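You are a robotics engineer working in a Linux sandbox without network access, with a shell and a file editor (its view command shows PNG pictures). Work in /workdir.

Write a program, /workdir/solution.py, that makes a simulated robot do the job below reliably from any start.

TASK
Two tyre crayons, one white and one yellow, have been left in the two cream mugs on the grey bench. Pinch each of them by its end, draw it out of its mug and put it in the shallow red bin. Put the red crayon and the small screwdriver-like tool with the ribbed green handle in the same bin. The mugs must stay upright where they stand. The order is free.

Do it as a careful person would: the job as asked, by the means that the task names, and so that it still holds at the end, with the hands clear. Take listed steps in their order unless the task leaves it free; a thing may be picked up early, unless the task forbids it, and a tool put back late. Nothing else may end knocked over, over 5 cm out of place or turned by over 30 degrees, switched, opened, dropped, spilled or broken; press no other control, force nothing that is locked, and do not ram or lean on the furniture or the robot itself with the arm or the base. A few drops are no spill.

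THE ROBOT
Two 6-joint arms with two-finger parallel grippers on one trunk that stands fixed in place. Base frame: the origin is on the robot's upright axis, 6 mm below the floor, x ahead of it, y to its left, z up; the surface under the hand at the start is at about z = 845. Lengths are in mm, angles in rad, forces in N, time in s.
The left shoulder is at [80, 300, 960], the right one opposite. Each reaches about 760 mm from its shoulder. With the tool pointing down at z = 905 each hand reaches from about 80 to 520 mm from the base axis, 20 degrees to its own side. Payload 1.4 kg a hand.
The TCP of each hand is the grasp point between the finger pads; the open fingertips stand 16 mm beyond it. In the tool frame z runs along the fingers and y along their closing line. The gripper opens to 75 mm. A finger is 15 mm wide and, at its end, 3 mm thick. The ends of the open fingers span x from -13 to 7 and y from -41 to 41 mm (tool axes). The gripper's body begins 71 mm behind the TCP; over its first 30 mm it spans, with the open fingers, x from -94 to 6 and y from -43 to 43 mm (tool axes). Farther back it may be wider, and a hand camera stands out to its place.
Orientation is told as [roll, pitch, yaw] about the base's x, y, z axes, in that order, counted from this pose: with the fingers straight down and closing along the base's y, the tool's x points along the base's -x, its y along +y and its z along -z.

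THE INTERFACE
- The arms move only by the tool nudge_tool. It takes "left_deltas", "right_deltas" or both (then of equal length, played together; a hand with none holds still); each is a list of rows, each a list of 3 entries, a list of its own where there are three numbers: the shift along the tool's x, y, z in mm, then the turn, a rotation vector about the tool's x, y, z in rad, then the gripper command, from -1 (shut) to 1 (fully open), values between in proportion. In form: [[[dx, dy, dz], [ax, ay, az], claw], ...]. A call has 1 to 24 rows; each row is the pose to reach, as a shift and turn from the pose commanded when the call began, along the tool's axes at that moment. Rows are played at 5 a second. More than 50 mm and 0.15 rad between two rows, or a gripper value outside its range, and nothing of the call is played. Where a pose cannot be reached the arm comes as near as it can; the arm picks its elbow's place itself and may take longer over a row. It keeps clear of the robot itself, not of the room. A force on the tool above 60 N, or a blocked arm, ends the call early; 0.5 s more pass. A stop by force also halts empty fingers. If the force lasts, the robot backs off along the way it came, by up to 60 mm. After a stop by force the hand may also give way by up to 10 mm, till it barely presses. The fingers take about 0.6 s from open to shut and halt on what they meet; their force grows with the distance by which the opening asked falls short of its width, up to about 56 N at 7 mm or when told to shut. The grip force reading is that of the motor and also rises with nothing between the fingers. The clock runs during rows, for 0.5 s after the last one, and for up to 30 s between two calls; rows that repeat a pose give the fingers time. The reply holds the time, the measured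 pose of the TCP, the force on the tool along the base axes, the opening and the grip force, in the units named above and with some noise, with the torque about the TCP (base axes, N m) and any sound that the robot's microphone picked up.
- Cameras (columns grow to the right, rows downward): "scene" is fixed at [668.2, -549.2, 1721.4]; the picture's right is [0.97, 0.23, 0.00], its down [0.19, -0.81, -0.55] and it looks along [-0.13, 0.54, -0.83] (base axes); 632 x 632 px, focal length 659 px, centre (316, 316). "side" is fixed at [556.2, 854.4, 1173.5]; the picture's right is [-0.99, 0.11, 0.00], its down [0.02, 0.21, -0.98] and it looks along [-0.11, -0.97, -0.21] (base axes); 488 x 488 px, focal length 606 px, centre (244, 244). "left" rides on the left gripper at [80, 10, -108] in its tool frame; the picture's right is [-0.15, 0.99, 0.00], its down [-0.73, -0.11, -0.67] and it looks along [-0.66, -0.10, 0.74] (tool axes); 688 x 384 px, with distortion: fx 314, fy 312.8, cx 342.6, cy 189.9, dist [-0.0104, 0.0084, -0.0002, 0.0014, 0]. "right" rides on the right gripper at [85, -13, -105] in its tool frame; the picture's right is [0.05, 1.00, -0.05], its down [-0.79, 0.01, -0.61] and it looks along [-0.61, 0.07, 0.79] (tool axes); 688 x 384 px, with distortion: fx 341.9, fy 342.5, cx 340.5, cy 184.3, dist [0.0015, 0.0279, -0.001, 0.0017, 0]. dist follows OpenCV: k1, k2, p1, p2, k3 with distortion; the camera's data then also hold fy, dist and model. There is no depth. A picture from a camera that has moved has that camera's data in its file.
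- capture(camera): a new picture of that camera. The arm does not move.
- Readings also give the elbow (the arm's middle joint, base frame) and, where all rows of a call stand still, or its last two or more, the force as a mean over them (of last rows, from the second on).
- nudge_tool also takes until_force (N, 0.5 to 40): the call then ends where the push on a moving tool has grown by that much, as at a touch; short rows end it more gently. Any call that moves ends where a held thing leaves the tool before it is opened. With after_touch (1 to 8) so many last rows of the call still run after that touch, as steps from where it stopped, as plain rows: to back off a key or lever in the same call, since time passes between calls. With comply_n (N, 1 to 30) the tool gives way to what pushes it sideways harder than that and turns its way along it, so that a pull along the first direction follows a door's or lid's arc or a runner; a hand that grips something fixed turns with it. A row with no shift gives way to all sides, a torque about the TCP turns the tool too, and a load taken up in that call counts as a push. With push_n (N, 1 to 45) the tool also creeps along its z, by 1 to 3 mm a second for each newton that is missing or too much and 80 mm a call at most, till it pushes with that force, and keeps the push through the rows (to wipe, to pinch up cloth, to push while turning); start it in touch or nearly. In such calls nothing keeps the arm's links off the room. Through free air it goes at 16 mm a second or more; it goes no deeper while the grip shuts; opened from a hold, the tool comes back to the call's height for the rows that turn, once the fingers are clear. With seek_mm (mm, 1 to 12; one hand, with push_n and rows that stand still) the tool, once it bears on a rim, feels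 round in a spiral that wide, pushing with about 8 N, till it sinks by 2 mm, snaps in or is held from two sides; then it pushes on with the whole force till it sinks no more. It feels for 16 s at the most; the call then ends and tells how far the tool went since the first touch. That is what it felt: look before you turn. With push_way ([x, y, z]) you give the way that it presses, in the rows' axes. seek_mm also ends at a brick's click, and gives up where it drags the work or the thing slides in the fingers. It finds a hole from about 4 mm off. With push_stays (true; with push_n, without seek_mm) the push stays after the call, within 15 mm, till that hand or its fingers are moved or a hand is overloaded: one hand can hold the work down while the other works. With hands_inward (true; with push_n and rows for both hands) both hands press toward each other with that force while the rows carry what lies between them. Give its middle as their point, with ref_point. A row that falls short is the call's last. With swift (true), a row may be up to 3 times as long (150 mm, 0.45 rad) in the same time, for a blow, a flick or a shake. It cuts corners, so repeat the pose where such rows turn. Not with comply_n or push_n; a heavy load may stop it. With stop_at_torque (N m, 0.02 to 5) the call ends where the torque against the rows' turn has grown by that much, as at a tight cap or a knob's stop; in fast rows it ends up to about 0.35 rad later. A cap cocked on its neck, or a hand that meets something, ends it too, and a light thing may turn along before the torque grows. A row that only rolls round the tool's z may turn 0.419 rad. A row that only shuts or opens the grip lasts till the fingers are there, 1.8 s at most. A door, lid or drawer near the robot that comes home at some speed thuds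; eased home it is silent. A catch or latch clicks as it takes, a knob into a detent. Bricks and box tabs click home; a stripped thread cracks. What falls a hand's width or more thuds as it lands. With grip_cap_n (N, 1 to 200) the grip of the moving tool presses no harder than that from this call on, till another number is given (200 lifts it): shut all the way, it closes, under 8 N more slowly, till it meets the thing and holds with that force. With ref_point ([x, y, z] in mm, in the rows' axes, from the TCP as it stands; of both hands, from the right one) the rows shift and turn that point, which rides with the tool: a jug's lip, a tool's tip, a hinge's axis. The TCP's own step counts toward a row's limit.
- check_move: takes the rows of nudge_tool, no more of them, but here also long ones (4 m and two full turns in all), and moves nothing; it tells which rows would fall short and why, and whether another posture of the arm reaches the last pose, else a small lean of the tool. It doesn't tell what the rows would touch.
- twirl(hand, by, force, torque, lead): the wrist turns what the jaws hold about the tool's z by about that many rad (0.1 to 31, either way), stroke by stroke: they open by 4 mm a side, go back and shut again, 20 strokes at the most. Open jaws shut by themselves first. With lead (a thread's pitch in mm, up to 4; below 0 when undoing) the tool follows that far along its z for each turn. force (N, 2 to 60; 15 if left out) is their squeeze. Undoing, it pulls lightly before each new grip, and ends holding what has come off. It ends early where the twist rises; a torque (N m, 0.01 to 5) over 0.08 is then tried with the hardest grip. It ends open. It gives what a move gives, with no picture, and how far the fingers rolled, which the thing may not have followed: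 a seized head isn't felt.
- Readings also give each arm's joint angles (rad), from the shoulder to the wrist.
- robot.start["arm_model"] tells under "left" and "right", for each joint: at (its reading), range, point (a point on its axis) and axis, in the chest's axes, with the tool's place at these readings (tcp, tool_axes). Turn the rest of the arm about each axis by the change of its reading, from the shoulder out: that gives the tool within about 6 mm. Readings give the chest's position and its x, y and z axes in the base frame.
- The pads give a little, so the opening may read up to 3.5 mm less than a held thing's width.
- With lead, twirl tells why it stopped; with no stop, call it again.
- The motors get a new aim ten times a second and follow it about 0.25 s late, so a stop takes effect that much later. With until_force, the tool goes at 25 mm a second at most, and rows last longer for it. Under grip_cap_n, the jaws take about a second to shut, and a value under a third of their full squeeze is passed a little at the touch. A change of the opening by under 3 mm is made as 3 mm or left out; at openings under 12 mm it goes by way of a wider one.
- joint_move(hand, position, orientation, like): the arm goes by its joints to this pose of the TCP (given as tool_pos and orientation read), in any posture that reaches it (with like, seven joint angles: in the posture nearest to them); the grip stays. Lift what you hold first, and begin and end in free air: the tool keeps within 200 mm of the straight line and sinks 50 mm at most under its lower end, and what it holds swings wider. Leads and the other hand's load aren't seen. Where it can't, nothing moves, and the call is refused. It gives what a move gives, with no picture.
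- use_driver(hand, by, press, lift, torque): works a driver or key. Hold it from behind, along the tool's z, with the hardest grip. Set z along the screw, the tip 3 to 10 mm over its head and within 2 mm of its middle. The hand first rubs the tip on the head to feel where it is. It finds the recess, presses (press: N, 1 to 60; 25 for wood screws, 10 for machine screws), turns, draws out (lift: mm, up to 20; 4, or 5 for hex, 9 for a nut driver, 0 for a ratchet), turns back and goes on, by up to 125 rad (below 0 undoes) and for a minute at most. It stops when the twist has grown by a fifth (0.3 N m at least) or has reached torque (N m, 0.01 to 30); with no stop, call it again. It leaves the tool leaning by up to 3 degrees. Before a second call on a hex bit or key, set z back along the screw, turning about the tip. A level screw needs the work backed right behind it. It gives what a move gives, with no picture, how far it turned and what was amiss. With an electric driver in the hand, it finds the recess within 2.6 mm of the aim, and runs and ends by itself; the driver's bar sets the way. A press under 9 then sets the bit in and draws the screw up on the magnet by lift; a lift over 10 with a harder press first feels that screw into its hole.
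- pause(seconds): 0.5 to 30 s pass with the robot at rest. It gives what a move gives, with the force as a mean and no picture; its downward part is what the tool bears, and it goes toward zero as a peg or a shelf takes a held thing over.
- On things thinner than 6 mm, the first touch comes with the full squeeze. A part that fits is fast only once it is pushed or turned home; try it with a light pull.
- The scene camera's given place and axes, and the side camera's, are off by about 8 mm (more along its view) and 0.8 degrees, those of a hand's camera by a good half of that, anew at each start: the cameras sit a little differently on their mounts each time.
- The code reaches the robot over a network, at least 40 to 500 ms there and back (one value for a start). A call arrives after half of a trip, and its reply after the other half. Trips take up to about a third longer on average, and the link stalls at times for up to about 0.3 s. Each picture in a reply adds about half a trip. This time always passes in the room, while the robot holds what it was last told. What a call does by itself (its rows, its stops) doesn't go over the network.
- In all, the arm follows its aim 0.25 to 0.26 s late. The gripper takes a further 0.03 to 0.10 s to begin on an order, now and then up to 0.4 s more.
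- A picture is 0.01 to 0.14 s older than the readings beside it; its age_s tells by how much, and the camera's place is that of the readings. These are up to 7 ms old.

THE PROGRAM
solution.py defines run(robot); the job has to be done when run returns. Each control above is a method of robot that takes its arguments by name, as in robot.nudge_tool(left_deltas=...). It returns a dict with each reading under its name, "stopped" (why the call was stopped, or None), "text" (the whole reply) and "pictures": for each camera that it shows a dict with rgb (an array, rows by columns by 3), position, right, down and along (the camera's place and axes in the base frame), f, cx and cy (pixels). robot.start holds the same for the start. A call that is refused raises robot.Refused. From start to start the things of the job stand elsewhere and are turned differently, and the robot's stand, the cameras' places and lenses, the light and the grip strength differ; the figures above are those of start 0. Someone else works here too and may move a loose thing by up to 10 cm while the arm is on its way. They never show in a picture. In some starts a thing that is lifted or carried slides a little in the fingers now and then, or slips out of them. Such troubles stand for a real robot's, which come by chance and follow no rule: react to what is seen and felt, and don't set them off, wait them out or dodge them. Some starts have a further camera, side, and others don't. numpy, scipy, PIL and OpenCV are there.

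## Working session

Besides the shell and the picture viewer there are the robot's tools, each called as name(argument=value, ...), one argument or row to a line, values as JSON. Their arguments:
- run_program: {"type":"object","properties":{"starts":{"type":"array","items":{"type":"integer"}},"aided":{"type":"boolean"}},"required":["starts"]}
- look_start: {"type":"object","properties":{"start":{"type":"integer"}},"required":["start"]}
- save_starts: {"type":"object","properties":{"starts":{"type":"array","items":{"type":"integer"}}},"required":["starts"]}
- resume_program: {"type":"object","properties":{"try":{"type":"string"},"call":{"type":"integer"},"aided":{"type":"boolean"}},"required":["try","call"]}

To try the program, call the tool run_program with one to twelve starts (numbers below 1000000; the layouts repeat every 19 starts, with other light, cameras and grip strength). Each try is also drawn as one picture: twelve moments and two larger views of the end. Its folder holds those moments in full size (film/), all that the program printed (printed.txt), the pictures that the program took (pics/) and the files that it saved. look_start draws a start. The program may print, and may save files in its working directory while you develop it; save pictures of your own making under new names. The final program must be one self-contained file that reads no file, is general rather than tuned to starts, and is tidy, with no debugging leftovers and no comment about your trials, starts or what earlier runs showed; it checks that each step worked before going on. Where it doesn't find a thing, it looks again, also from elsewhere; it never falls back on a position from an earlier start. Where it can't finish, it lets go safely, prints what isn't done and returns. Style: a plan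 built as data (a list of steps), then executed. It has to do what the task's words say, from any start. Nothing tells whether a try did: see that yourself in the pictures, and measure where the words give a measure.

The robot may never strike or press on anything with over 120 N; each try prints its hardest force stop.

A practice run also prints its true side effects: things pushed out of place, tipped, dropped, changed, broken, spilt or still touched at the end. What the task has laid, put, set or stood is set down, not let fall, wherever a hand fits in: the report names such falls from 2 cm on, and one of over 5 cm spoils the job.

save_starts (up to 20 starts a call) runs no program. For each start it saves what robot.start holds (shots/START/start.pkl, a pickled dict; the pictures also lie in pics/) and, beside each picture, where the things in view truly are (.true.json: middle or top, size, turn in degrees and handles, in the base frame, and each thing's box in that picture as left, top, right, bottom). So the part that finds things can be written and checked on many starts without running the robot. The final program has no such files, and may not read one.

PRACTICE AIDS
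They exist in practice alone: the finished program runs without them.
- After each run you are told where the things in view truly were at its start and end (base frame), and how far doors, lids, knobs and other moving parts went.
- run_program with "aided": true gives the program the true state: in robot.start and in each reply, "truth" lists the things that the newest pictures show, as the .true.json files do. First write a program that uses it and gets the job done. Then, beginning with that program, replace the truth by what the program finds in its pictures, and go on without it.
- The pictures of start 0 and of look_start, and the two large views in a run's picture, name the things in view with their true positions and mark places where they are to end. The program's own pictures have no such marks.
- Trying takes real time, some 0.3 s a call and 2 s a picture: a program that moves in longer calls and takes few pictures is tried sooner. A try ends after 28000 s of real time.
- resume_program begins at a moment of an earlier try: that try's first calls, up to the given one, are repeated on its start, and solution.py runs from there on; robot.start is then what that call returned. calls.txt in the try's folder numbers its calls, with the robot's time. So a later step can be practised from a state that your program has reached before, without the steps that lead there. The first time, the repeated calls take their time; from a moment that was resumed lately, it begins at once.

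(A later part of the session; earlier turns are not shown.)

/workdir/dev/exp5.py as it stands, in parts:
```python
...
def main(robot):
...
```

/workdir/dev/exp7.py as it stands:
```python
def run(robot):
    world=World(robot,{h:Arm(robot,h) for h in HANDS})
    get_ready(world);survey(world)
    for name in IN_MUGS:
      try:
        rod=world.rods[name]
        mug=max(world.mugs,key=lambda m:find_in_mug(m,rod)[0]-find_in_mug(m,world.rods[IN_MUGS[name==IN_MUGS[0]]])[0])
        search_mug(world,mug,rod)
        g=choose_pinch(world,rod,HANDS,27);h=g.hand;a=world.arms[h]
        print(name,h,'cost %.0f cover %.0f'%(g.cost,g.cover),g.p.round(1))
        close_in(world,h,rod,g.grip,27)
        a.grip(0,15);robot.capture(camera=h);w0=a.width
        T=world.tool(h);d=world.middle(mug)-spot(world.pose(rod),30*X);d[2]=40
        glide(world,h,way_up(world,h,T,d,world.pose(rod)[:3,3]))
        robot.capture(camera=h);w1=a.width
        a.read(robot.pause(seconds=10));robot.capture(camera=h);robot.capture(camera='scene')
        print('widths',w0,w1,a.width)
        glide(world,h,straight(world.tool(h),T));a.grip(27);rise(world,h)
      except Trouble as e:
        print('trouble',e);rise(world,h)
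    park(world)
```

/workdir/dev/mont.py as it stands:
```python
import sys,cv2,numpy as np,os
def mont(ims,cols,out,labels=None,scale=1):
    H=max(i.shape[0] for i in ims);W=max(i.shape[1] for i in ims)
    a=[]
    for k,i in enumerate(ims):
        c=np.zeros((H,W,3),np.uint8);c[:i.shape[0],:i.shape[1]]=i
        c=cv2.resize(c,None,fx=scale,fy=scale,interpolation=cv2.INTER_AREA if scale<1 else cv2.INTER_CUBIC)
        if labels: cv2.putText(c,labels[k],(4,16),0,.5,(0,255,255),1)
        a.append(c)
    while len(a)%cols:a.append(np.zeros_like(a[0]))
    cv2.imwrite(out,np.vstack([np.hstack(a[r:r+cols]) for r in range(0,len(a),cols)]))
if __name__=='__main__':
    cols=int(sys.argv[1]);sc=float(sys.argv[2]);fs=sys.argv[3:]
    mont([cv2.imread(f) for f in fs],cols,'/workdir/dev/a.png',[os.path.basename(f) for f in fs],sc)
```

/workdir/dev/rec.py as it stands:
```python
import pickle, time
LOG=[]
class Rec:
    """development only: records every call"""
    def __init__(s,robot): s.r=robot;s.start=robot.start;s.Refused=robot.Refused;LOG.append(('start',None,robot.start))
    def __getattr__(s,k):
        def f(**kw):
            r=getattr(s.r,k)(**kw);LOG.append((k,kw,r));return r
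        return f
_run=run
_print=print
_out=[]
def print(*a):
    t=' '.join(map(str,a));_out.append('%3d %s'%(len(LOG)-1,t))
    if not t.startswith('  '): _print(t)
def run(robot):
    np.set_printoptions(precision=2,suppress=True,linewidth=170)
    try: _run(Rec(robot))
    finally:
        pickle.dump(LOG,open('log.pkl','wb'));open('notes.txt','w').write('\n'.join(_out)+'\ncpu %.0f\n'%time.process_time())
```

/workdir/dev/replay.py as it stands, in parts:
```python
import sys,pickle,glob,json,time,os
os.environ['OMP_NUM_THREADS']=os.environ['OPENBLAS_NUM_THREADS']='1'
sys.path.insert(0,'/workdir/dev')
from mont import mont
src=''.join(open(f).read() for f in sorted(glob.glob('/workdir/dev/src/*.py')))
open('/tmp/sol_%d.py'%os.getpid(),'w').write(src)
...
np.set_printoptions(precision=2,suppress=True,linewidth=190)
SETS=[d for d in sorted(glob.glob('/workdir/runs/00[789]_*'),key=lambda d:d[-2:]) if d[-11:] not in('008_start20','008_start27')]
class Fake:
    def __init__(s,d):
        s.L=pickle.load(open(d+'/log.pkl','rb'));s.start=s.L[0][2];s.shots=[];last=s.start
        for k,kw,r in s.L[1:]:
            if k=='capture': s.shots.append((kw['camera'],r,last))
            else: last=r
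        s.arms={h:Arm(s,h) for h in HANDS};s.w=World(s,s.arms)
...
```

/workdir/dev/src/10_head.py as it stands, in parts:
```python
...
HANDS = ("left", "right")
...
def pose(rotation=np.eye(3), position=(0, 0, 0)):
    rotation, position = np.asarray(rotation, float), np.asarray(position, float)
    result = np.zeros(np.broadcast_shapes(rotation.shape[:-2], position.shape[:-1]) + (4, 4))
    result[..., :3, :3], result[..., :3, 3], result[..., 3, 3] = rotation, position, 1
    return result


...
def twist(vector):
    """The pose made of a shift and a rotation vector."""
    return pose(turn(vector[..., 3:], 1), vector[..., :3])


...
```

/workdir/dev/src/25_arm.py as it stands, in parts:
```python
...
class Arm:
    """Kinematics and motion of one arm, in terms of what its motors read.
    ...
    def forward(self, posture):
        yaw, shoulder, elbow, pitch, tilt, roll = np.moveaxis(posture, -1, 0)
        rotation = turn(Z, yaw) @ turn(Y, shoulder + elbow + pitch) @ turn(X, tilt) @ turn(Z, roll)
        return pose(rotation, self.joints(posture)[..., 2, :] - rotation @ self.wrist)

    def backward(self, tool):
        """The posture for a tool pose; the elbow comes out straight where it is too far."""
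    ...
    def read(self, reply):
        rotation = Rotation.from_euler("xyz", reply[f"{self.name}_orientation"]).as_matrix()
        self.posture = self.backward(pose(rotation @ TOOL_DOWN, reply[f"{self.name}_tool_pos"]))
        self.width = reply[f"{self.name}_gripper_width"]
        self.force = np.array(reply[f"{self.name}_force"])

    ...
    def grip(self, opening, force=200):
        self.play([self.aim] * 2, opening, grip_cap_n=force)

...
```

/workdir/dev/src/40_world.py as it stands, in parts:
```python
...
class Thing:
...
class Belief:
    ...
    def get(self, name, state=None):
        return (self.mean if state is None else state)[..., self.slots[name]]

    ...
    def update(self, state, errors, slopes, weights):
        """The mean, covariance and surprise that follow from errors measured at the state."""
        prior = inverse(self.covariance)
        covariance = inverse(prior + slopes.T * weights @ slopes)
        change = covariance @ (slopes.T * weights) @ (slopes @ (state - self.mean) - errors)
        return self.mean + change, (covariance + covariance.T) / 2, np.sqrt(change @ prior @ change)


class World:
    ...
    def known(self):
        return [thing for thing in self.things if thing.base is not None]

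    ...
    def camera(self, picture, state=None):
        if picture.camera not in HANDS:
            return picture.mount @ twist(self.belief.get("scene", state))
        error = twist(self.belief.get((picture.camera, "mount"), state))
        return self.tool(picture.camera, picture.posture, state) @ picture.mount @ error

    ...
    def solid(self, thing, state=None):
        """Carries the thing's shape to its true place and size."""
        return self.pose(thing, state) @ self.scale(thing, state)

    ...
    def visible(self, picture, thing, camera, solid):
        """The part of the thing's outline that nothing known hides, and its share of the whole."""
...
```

run_program(
  starts=[19,21,27,30],
  aided=true,
)

```text
start 19: the program ran to its end; ended at 76 s after 39 calls; force stops 0; side effects: none; picture: runs/011_start19/film.png
truly, at the start (base frame, mm): tyre crayon middle [516.0, 230.0, 854.0], turned -119.0 degrees; parts bin middle [660.0, 54.0, 870.0], turned -5.0 degrees; tyre crayon middle [593.0, 193.0, 910.0], turned 112.0 degrees; valve core driver middle [716.0, -286.0, 856.0], turned -143.0 degrees; tyre crayon middle [692.0, -108.0, 904.0], turned -95.0 degrees; mug middle [612.0, 189.0, 893.0], turned 10.0 degrees; mug middle [677.0, -110.0, 893.0], turned -160.0 degrees; funnel middle [407.0, -516.0, 908.0], turned 63.0 degrees; brake disc middle [542.0, 530.0, 868.0], turned -106.0 degrees; motor oil bottle middle [657.0, -576.0, 957.0], turned 102.0 degrees; oil filter middle [786.0, 210.0, 892.0], turned -91.0 degrees; lid middle [657.0, -576.0, 1061.0], turned 102.0 degrees
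truly, at the end (base frame, mm): tyre crayon middle [516.0, 230.0, 854.0], turned -119.0 degrees; parts bin middle [660.0, 54.0, 870.0], turned -5.0 degrees; tyre crayon middle [593.0, 193.0, 910.0], turned 112.0 degrees; valve core driver middle [716.0, -286.0, 856.0], turned -143.0 degrees; tyre crayon middle [692.0, -108.0, 904.0], turned -95.0 degrees; mug middle [612.0, 189.0, 893.0], turned 10.0 degrees; mug middle [677.0, -110.0, 893.0], turned -160.0 degrees; funnel middle [407.0, -516.0, 908.0], turned 63.0 degrees; brake disc middle [542.0, 530.0, 868.0], turned -106.0 degrees
white crayon left cost 2 cover 16 [90.3  0.9  1.1  5. ]
trouble the left mug is no longer where it was
yellow crayon right cost 37 cover 0 [112.    1.6   1.1  11.2]
trouble the right mug is no longer where it was

start 21: the program ran to its end; ended at 129 s after 77 calls; force stops 0; side effects: none; picture: runs/011_start21/film.png
truly, at the start (base frame, mm): tyre crayon middle [521.0, 208.0, 841.0], turned -174.0 degrees; parts bin middle [670.0, -19.0, 856.0], turned -82.0 degrees; tyre crayon middle [471.0, 60.0, 896.0], turned -146.0 degrees; valve core driver middle [399.0, -269.0, 843.0], turned 179.0 degrees; tyre crayon middle [600.0, -232.0, 896.0], turned 105.0 degrees; mug middle [494.0, 54.0, 880.0], turned -52.0 degrees; mug middle [615.0, -234.0, 880.0], turned 49.0 degrees; funnel middle [410.0, -560.0, 895.0], turned 142.0 degrees; motor oil bottle middle [567.0, -560.0, 944.0], turned 71.0 degrees; brake disc middle [647.0, 536.0, 855.0], turned -75.0 degrees; oil can middle [708.0, -476.0, 925.0], turned -141.0 degrees; lid middle [567.0, -560.0, 1048.0], turned 71.0 degrees; oil filter middle [818.0, -311.0, 879.0], turned -47.0 degrees;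 oil filter middle [815.0, 226.0, 879.0], turned -132.0 degrees; shop rag middle [430.0, -736.0, 834.0], its own corners [[546.0, -801.0, 833.0], [546.0, -798.0, 835.0], [308.0, -777.0, 835.0], [307.0, -779.0, 833.0]], 51% lying open; oil filter middle [830.0, -208.0, 879.0], turned -140.0 degrees
truly, at the end (base frame, mm): tyre crayon middle [521.0, 208.0, 841.0], turned -174.0 degrees; parts bin middle [670.0, -19.0, 856.0], turned -82.0 degrees; tyre crayon middle [470.0, 61.0, 896.0], turned -145.0 degrees; valve core driver middle [399.0, -269.0, 843.0], turned 179.0 degrees; tyre crayon middle [599.0, -233.0, 896.0], turned 101.0 degrees; mug middle [494.0, 54.0, 880.0], turned -52.0 degrees; mug middle [615.0, -234.0, 880.0], turned 49.0 degrees; funnel middle [410.0, -560.0, 895.0], turned 142.0 degrees; lid middle [567.0, -560.0, 1048.0], turned 71.0 degrees; motor oil bottle middle [567.0, -560.0, 944.0], turned 71.0 degrees
white crayon right cost 22 cover 3 [103.1  -3.4   1.    9.8]
widths 15.2 15.2 15.0
yellow crayon right cost 25 cover 2 [105.2  -3.4   0.9   9.1]
widths 15.6 15.6 15.6

start 27: the program ran to its end; ended at 83 s after 39 calls; force stops 0; side effects: none; picture: runs/011_start27/film.png
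truly, at the start (base frame, mm): tyre crayon middle [474.0, 255.0, 840.0], turned -128.0 degrees; parts bin middle [571.0, -26.0, 856.0], turned -48.0 degrees; tyre crayon middle [616.0, 194.0, 895.0], turned -96.0 degrees; valve core driver middle [513.0, -356.0, 843.0], turned -36.0 degrees; tyre crayon middle [669.0, -196.0, 896.0], turned 134.0 degrees; mug middle [639.0, 215.0, 879.0], turned 23.0 degrees; mug middle [697.0, -190.0, 879.0], turned 45.0 degrees; brake disc middle [562.0, 517.0, 855.0], turned -101.0 degrees; funnel middle [570.0, -535.0, 894.0], turned 89.0 degrees; oil filter middle [803.0, 300.0, 878.0], turned -136.0 degrees
truly, at the end (base frame, mm): tyre crayon middle [474.0, 255.0, 840.0], turned -128.0 degrees; parts bin middle [571.0, -26.0, 856.0], turned -48.0 degrees; tyre crayon middle [616.0, 194.0, 895.0], turned -96.0 degrees; valve core driver middle [513.0, -356.0, 843.0], turned -36.0 degrees; tyre crayon middle [669.0, -196.0, 896.0], turned 134.0 degrees; mug middle [639.0, 215.0, 879.0], turned 23.0 degrees; mug middle [697.0, -190.0, 879.0], turned 45.0 degrees; brake disc middle [562.0, 517.0, 855.0], turned -101.0 degrees; funnel middle [570.0, -535.0, 894.0], turned 89.0 degrees
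white crayon right cost 26 cover 1 [106.2   3.1   0.9   9.4]
trouble the left mug is no longer where it was
yellow crayon right cost 25 cover 2 [105.1   3.3   0.8   7.2]
trouble the right mug is no longer where it was

start 30: the program ran to its end; ended at 132 s after 71 calls; force stops 0; side effects: none; picture: runs/011_start30/film.png
truly, at the start (base frame, mm): tyre crayon middle [534.0, 339.0, 840.0], turned -163.0 degrees; parts bin middle [437.0, -8.0, 856.0], turned -175.0 degrees; tyre crayon middle [507.0, 217.0, 891.0], turned 66.0 degrees; valve core driver middle [409.0, -327.0, 843.0], turned 60.0 degrees; tyre crayon middle [461.0, -129.0, 896.0], turned -105.0 degrees; mug middle [491.0, 221.0, 879.0], turned 148.0 degrees; mug middle [458.0, -156.0, 879.0], turned -112.0 degrees; funnel middle [401.0, -481.0, 894.0], turned 83.0 degrees; brake disc middle [613.0, 537.0, 855.0], turned -35.0 degrees; oil filter middle [696.0, -209.0, 878.0], turned -56.0 degrees; oil filter middle [656.0, -67.0, 878.0], turned -38.0 degrees; motor oil bottle middle [656.0, -562.0, 943.0], turned 68.0 degrees; oil can middle [750.0, -473.0, 925.0], turned -74.0 degrees; shop rag middle [445.0, -721.0, 833.0], its own corners [[563.0, -783.0, 833.0], [563.0, -780.0, 834.0], [324.0, -766.0, 834.0], [323.0, -768.0, 833.0]], 51% lying open; oil filter middle [649.0, 253.0, 878.0], turned -45.0 degrees
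truly, at the end (base frame, mm): tyre crayon middle [534.0, 339.0, 840.0], turned -163.0 degrees; parts bin middle [437.0, -8.0, 856.0], turned -175.0 degrees; tyre crayon middle [509.0, 216.0, 891.0], turned 63.0 degrees; valve core driver middle [409.0, -327.0, 843.0], turned 60.0 degrees; tyre crayon middle [460.0, -131.0, 896.0], turned -88.0 degrees; mug middle [491.0, 222.0, 879.0], turned 148.0 degrees; mug middle [458.0, -156.0, 879.0], turned -112.0 degrees; funnel middle [401.0, -481.0, 894.0], turned 83.0 degrees; oil filter middle [649.0, 253.0, 878.0], turned -45.0 degrees
white crayon left cost 11 cover 19 [80.  -0.   1.2  8.5]
widths 16.3 16.3 16.3
yellow crayon right cost 2 cover 16 [89.5 -2.6  1.1  6.7]
widths 14.5 14.5 14.5
```

```bash
cd /workdir && for s in 19 21 27 30; do echo == $s; cat runs/011_start$s/notes.txt; done; ls runs/011_start21/pics
```

```text
== 19
 27    in mug white crayon merit 69 lean 0 foot r 8
 27 white crayon left cost 2 cover 16 [90.3  0.9  1.1  5. ]
 29    watch white crayon {'white c': 0.93} [-0.3 -0.   0.1]
 29 trouble the left mug is no longer where it was
 35    in mug yellow crayon merit 72 lean 33 foot r 27
 35 yellow crayon right cost 37 cover 0 [112.    1.6   1.1  11.2]
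 37    watch yellow crayon {'green t': 1.0, 'yellow ': 0.82} [-0.   0.   0.5]
 37 trouble the right mug is no longer where it was
cpu 10
== 21
 27    in mug white crayon merit 68 lean 15 foot r 14
 27 white crayon right cost 22 cover 3 [103.1  -3.4   1.    9.8]
 30    watch white crayon {'left mu': 0.69, 'white c': 0.73} [ 2.2 -1.9 -1.1]
 32    watch white crayon {'red bin': 0.86, 'left mu': 0.58, 'white c': 0.67} [ 3.5 -4.  -1.3]
 32    settle [ 1.3 -1.7  2.8]
 33    settle [ 0.1 -0.5  2.5]
 34    settle [-0.8  0.5  2.1]
 35    settle [-0.6  0.3  2. ]
 36    settle [-0.5 -0.2  1.7]
 38    watch white crayon {'red bin': 1.0, 'left mu': 0.7, 'red cra': 0.97, 'white c': 0.0} [ 3.5 -3.1 -1. ]
 38    settle [-1.9  1.   1.6]
 39    settle [-0.  -1.1  1.5]
 40    settle [-0.1 -0.8  1.3]
 41    settle [-0.  -0.8  1.5]
 42    settle [-1.5  0.3  1.5]
 50 widths 15.2 15.2 15.0
 57    in mug yellow crayon merit 62 lean 21 foot r 18
 57 yellow crayon right cost 25 cover 2 [105.2  -3.4   0.9   9.1]
 59    watch yellow crayon {'right m': 0.96, 'yellow ': 0.6} [ 0.6 -0.7 -0.1]
 61    watch yellow crayon {'right m': 0.52, 'yellow ': 0.58} [ 0.  -2.  -0.1]
 61    settle [-1.1 -0.8 -1. ]
 63    watch yellow crayon {'right m': 0.57, 'yellow ': 0.0} [-0.3 -2.5 -0.1]
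 63    settle [-0.6 -0.8  4. ]
 64    settle [-0.2 -0.8  3.8]
 65    settle [2.  1.1 1.6]
 66    settle [-0.7 -0.6 -0.4]
 73 widths 15.6 15.6 15.6
cpu 10
== 27
 27    in mug white crayon merit 67 lean 20 foot r 12
 27 white crayon right cost 26 cover 1 [106.2   3.1   0.9   9.4]
 30    watch white crayon {} [0. 0. 0.]
 30 trouble the left mug is no longer where it was
 35    in mug yellow crayon merit 63 lean 21 foot r 7
 35 yellow crayon right cost 25 cover 2 [105.1   3.3   0.8   7.2]
 37    watch yellow crayon {} [0. 0. 0.]
 37 trouble the right mug is no longer where it was
cpu 9
== 30
 27    in mug white crayon merit 88 lean 35 foot r 28
 27 white crayon left cost 11 cover 19 [80.  -0.   1.2  8.5]
 29    watch white crayon {'left mu': 0.95, 'white c': 1.0} [0.2 0.2 0.2]
 31    watch white crayon {'left mu': 1.0, 'red cra': 0.8, 'white c': 0.93} [ 1.1 -0.2  0.4]
 31    settle [-1.   0.7 -0.6]
 33    watch white crayon {'left mu': 0.97, 'red cra': 1.0, 'white c': 0.0} [1.4 0.8 0.6]
 33    settle [-1.   0.9 -1. ]
 34    settle [-0.9 -0.1 -0.1]
 41 widths 16.3 16.3 16.3
 49    in mug yellow crayon merit 92 lean 0 foot r 11
 49 yellow crayon right cost 2 cover 16 [89.5 -2.6  1.1  6.7]
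 51    watch yellow crayon {'red bin': 0.8, 'left mu': 0.77, 'right m': 0.94, 'red cra': 1.0, 'yellow ': 1.0, 'white c': 0.7} [1.5 2.5 0.2]
 53    watch yellow crayon {'left mu': 1.0, 'right m': 0.92, 'red cra': 1.0, 'yellow ': 0.95} [1.4 2.6 0.4]
 53    settle [-0.4  1.4 -0.6]
 55    watch yellow crayon {'red bin': 0.88, 'right m': 0.73} [1.1 0.9 0.3]
 55    settle [ 2.5 -1.7  4.4]
 56    settle [ 0.8 -1.   3.3]
 57    settle [ 0.1 -0.7  2.1]
 58    settle [-0.5 -1.2  0.3]
 59    settle [ 0.1 -0.2  0.4]
 66 widths 14.5 14.5 14.5
cpu 12
000_left.json
000_left.png
000_right.json
000_right.png
000_scene.json
000_scene.png
000_side.json
000_side.png
005_left.json
005_left.png
010_right.json
010_right.png
011_scene.json
011_scene.png
013_left.json
013_left.png
016_left.json
016_left.png
018_left.json
018_left.png
022_right.json
022_right.png
024_right.json
024_right.png
027_right.json
027_right.png
031_left.json
031_left.png
034_left.json
034_left.png
038_right.json
038_right.png
040_right.json
040_right.png
047_right.json
047_right.png
055_right.json
055_right.png
057_right.json
057_right.png
060_right.json
060_right.png
061_scene.json
061_scene.png
067_right.json
067_right.png
070_right.json
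070_right.png
073_right.json
073_right.png
075_right.json
075_right.png
077_right.json
077_right.png
083_right.json
083_right.png
086_right.json
086_right.png
089_right.json
089_right.png
090_scene.json
090_scene.png
```

```bash
cd /workdir && cat >> dev/rec.py <<'EOF'
def draw(w,p,k=1):
    im=cv2.resize(np.clip(p.rgb[...,::-1],0,255).astype(np.uint8),None,fx=k,fy=k,interpolation=cv2.INTER_CUBIC)
    ts=w.known()+([Thing('f',p.fingers,'black',p.camera,pose(),{p:0})] if p.camera in HANDS else [])
    for t in ts:
        for u in w.visible(p,t,w.camera(p),w.solid(t))[1]: cv2.circle(im,tuple(np.round((u+.5)*k-.5).astype(int)),1,(0,255,0) if p in t.views else (255,0,255),-1)
    cv2.putText(im,str(len(LOG)-1),(4,24),0,.8,(0,255,255),2)
    return im
_look=look
def look(w,c):
    p=_look(w,c);cv2.imwrite('ov_%03d.jpg'%(len(LOG)-1),draw(w,p));return p
EOF
cat > dev/again.py <<'EOF'
"""python3 again.py RUN [main.py]: replays a logged run through the present code, in /tmp/again"""
import sys,pickle,glob,os,shutil
os.environ['OMP_NUM_THREADS']=os.environ['OPENBLAS_NUM_THREADS']='1'
class Played:
    class Refused(Exception): pass
    def __init__(s,d,g,stop=None): s.L=pickle.load(open('/workdir/runs/'+d+'/log.pkl','rb'));s.start=s.L[0][2];s.i=0;s.g=g;s.last=s.start;s.stop=stop
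    def sync(s):
        L=s.g['LOG'];L[:]=[None]*s.i
    def capture(s,camera):
        s.i+=1
        while s.L[s.i][0]!='capture': s.last=s.L[s.i][2];s.i+=1
        if s.stop and s.i>s.stop: raise KeyboardInterrupt
        for a in s.g['W'].arms.values(): a.read(s.last)
        s.sync();return s.L[s.i][2]
    def __getattr__(s,k):
        def f(**kw):
            j=s.i+1
            if 'grip_cap_n' in kw:
                while j<len(s.L) and s.L[j][0]!='capture' and 'grip_cap_n' not in s.L[j][1]: j+=1
            if j<len(s.L) and s.L[j][0]!='capture' and ('grip_cap_n' in s.L[j][1])==('grip_cap_n' in kw): s.i=j;s.last=s.L[j][2]
            s.sync();return s.last
        return f
def load(d,main=None,stop=None,out='/tmp/again'):
    rec=open('/workdir/dev/rec.py').read().replace("pickle.dump(LOG,open('log.pkl','wb'));","")
    src=''.join(open(f).read() for f in sorted(glob.glob('/workdir/dev/src/*.py'))+([main] if main else []))+rec
    shutil.rmtree(out,ignore_errors=True);os.makedirs(out);os.chdir(out);open('sol.py','w').write(src)
    g={'__name__':'__main__'};exec(compile(src,out+'/sol.py','exec'),g)
    init=g['World'].__init__
    def hook(s,*a): init(s,*a);g['W']=s
    g['World'].__init__=hook
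    g['P']=Played(d,g,stop)
    return g
def again(*a,**k):
    g=load(*a,**k)
    try: g['run'](g['P'])
    except KeyboardInterrupt: pass
    return g
if __name__=='__main__': again(sys.argv[1],os.path.abspath(sys.argv[2]) if sys.argv[2:] else None)
EOF
python3 dev/again.py 011_start21 dev/exp7.py; ls /tmp/again; cd runs/011_start21/pics; python3 /workdir/dev/mont.py 4 0.65 /tmp/again/ov_0{27,30,32,38}.jpg 055_right.png 057_right.png 060_right.png /tmp/again/ov_0{57,59,61,63}.jpg 083_right.png 086_right.png 089_right.png $(ls ../../011_start27/pics/*right.png | tail -4 | head -1) $(ls ../../011_start19/pics/*right.png | tail -1)
```

```text
white crayon right cost 22 cover 3 [103.1  -3.4   1.    9.8]
widths 15.2 15.2 15.0
yellow crayon right cost 25 cover 2 [105.2  -3.4   0.9   9.1]
widths 15.6 15.6 15.6
notes.txt
ov_009.jpg
ov_011.jpg
ov_013.jpg
ov_015.jpg
ov_018.jpg
ov_020.jpg
ov_022.jpg
ov_025.jpg
ov_027.jpg
ov_030.jpg
ov_032.jpg
ov_038.jpg
ov_055.jpg
ov_057.jpg
ov_059.jpg
ov_061.jpg
ov_063.jpg
sol.py
```

View /workdir/dev/a.png

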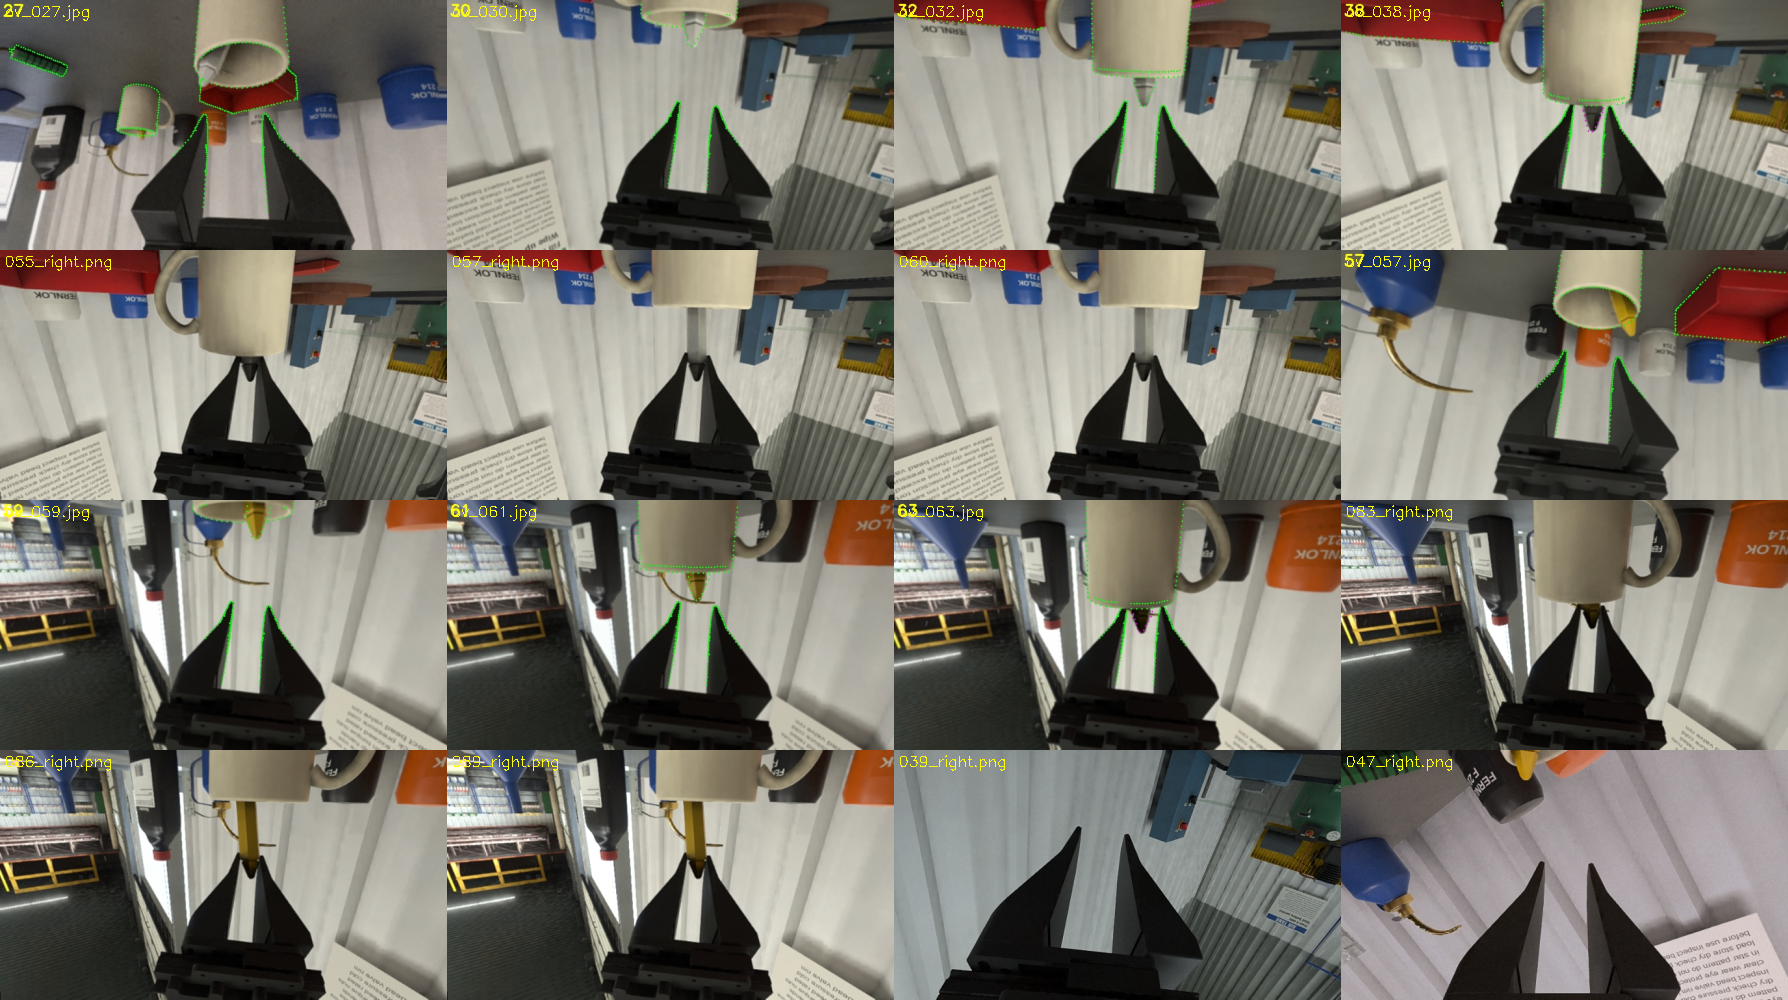

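```bash
cd /workdir && cat > dev/t7.py <<'EOF'
from again import *
g=load('011_start21','/workdir/dev/exp7.py');globals().update({k:v for k,v in g.items() if k not in('print',)})
np.set_printoptions(precision=4,suppress=True,linewidth=170)
L=P.L;a=Arm(P,'right')
for i in list(range(31,44))+list(range(62,68)):
    k,kw,r=L[i]
    if k!='nudge_tool': continue
    q0=a.posture;a.read(r);row=kw['right_deltas'][-1]
    d=a.backward(a.forward(q0)@twist(np.r_[row[0],row[1]]))-q0
    print(i,len(kw['right_deltas']),d,a.posture-q0,a.force)
print(a.posture)
for d in ('011_start21','011_start30'):
  L=pickle.load(open('/workdir/runs/'+d+'/log.pkl','rb'))
  for i,(k,kw,r) in enumerate(L):
    if k=='capture' and i>32:
        print(i,[(t['centre'],t['foot_top_z'],t.get('tilt')) for t in r['truth'] if t['name']=='tyre crayon' and t['centre'][2]>870])
EOF
cd dev && python3 t7.py
```

```text
31 7 [-0.0567 -0.1356  0.2748 -0.1322 -0.0156 -0.0691] [ 0.6849 -0.179   0.4144 -1.466  -0.0955  0.086 ] [-0.5  0.3  1.8]
33 1 [-0.0021 -0.0047 -0.0003 -0.0005  0.0054 -0.    ] [-0.0034 -0.0002 -0.001   0.001  -0.0022 -0.0067] [1.  2.  0.1]
34 1 [-0.0006 -0.0043 -0.0002 -0.0003  0.0003  0.    ] [-0.0025 -0.0007  0.0004 -0.001   0.0003  0.001 ] [ 0.3  0.2 -0.4]
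35 1 [ 0.0006 -0.0037 -0.0001 -0.0002 -0.0036  0.    ] [ 0.0007 -0.0003 -0.0001  0.0003  0.0007  0.0002] [ 0.6  1.4 -0.3]
36 1 [ 0.0004 -0.0035 -0.0001 -0.0002 -0.0027  0.    ] [ 0.0006  0.0003  0.0019 -0.006  -0.001  -0.0013] [2.9 2.4 0.1]
37 7 [ 0.0091  0.0603  0.0387 -0.0819  0.0123  0.0113] [ 0.0047  0.0432  0.037  -0.0746  0.0021  0.0021] [1.1 0.1 1.8]
39 1 [ 0.0014 -0.0041  0.0012  0.0009 -0.007   0.    ] [ 0.0069 -0.0005  0.0008 -0.0012  0.0048  0.0004] [-0.4 -0.7  0. ]
40 1 [-0.001  -0.0042  0.0013  0.0011  0.0016  0.    ] [-0.0001 -0.001  -0.0005  0.0024  0.0017  0.0008] [ 0.1  0.1 -0.9]
41 1 [-0.0007 -0.0036  0.0011  0.0009  0.0009  0.    ] [-0.0006  0.0003  0.0005 -0.0007 -0.0024 -0.0009] [ 0.8  0.5 -0.6]
42 1 [-0.0007 -0.0037  0.0009  0.0005  0.001   0.    ] [-0.0033  0.0013 -0.0013 -0.0003  0.0018  0.0052] [0.6 1.7 0. ]
43 1 [ 0.0007 -0.0044  0.0016  0.0014 -0.0046 -0.    ] [ 0.0027 -0.0016  0.0018 -0.0002  0.0006  0.0002] [ 1.2  1.5 -0.3]
62 7 [ 0.0039  0.06    0.034  -0.089   0.0095 -0.0061] [-0.2638  0.5302 -1.0336  1.3709  1.2845  1.2306] [2.7 1.4 1.9]
64 1 [ 0.0007 -0.0044 -0.0024  0.0056  0.009  -0.0001] [ 0.0011  0.0011 -0.0013  0.0036  0.004   0.0012] [0.6 0.2 0.7]
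65 1 [ 0.0003 -0.0039 -0.0024  0.0036  0.0084 -0.0001] [ 0.0007  0.0015 -0.0087  0.0262  0.012   0.0096] [-2.2 -2.5  0.3]
66 1 [ 0.0003 -0.0006 -0.0032 -0.0088 -0.0006  0.0002] [ 0.0009 -0.0001 -0.0036 -0.0169  0.0005 -0.0097] [-3.6 -3.7 -0.5]
67 2 [ 0.  0.  0.  0. -0.  0.] [-0.0018 -0.001   0.0004 -0.0006  0.0014 -0.0002] [1.2 1.3 0.3]
[0.4329 0.8601 1.0373 0.8817 1.2184 1.3119]
38 [([471.0, 60.0, 896.0], [839.0, 953.0], 71), ([600.0, -232.0, 896.0], [838.0, 953.0], 72)]
45 [([470.0, 61.0, 896.0], [839.0, 953.0], 71), ([600.0, -232.0, 896.0], [838.0, 953.0], 72)]
47 [([483.0, 63.0, 931.0], [874.0, 988.0], 71), ([600.0, -232.0, 896.0], [838.0, 953.0], 72)]
49 [([483.0, 63.0, 931.0], [874.0, 988.0], 71), ([600.0, -232.0, 896.0], [838.0, 953.0], 72)]
50 [([483.0, 63.0, 931.0], [874.0, 988.0], 71), ([600.0, -232.0, 896.0], [838.0, 953.0], 72)]
55 [([470.0, 61.0, 896.0], [839.0, 953.0], 70), ([600.0, -232.0, 896.0], [838.0, 953.0], 72)]
57 [([470.0, 61.0, 896.0], [839.0, 953.0], 70), ([600.0, -232.0, 896.0], [838.0, 953.0], 72)]
59 [([470.0, 61.0, 896.0], [839.0, 953.0], 70), ([600.0, -232.0, 896.0], [838.0, 953.0], 72)]
61 [([470.0, 61.0, 896.0], [839.0, 953.0], 70), ([600.0, -232.0, 896.0], [838.0, 953.0], 72)]
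63 [([470.0, 61.0, 896.0], [839.0, 953.0], 70), ([600.0, -232.0, 896.0], [838.0, 953.0], 72)]
68 [([470.0, 61.0, 896.0], [839.0, 953.0], 70), ([600.0, -232.0, 896.0], [838.0, 954.0], 73)]
70 [([470.0, 61.0, 896.0], [839.0, 953.0], 70), ([590.0, -243.0, 932.0], [875.0, 990.0], 72)]
72 [([470.0, 61.0, 896.0], [839.0, 953.0], 70), ([590.0, -243.0, 932.0], [875.0, 990.0], 73)]
73 [([470.0, 61.0, 896.0], [839.0, 953.0], 70), ([590.0, -243.0, 932.0], [875.0, 990.0], 73)]
33 [([507.0, 217.0, 891.0], [837.0, 945.0], 61), ([461.0, -129.0, 896.0], [839.0, 954.0], 90)]
36 [([506.0, 217.0, 891.0], [837.0, 945.0], 62), ([461.0, -129.0, 896.0], [839.0, 954.0], 90)]
38 [([510.0, 225.0, 928.0], [874.0, 982.0], 61), ([461.0, -129.0, 896.0], [839.0, 954.0], 90)]
40 [([510.0, 225.0, 928.0], [874.0, 982.0], 61), ([461.0, -129.0, 896.0], [839.0, 954.0], 90)]
41 [([510.0, 225.0, 928.0], [874.0, 982.0], 61), ([461.0, -129.0, 896.0], [839.0, 954.0], 90)]
47 [([509.0, 216.0, 891.0], [837.0, 945.0], 62), ([461.0, -129.0, 896.0], [839.0, 954.0], 90)]
49 [([509.0, 216.0, 891.0], [837.0, 945.0], 62), ([461.0, -129.0, 896.0], [839.0, 954.0], 90)]
51 [([509.0, 216.0, 891.0], [837.0, 945.0], 62), ([461.0, -129.0, 896.0], [839.0, 954.0], 90)]
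53 [([509.0, 216.0, 891.0], [837.0, 945.0], 62), ([461.0, -129.0, 896.0], [839.0, 954.0], 90)]
55 [([509.0, 216.0, 891.0], [837.0, 945.0], 62), ([461.0, -129.0, 896.0], [839.0, 954.0], 90)]
61 [([509.0, 216.0, 891.0], [837.0, 945.0], 62), ([461.0, -129.0, 896.0], [839.0, 954.0], 90)]
63 [([509.0, 216.0, 891.0], [837.0, 945.0], 62), ([461.0, -141.0, 932.0], [874.0, 990.0], 92)]
65 [([509.0, 216.0, 891.0], [837.0, 945.0], 62), ([461.0, -141.0, 932.0], [874.0, 990.0], 92)]
66 [([509.0, 216.0, 891.0], [837.0, 945.0], 62), ([461.0, -141.0, 932.0], [874.0, 990.0], 92)]
```

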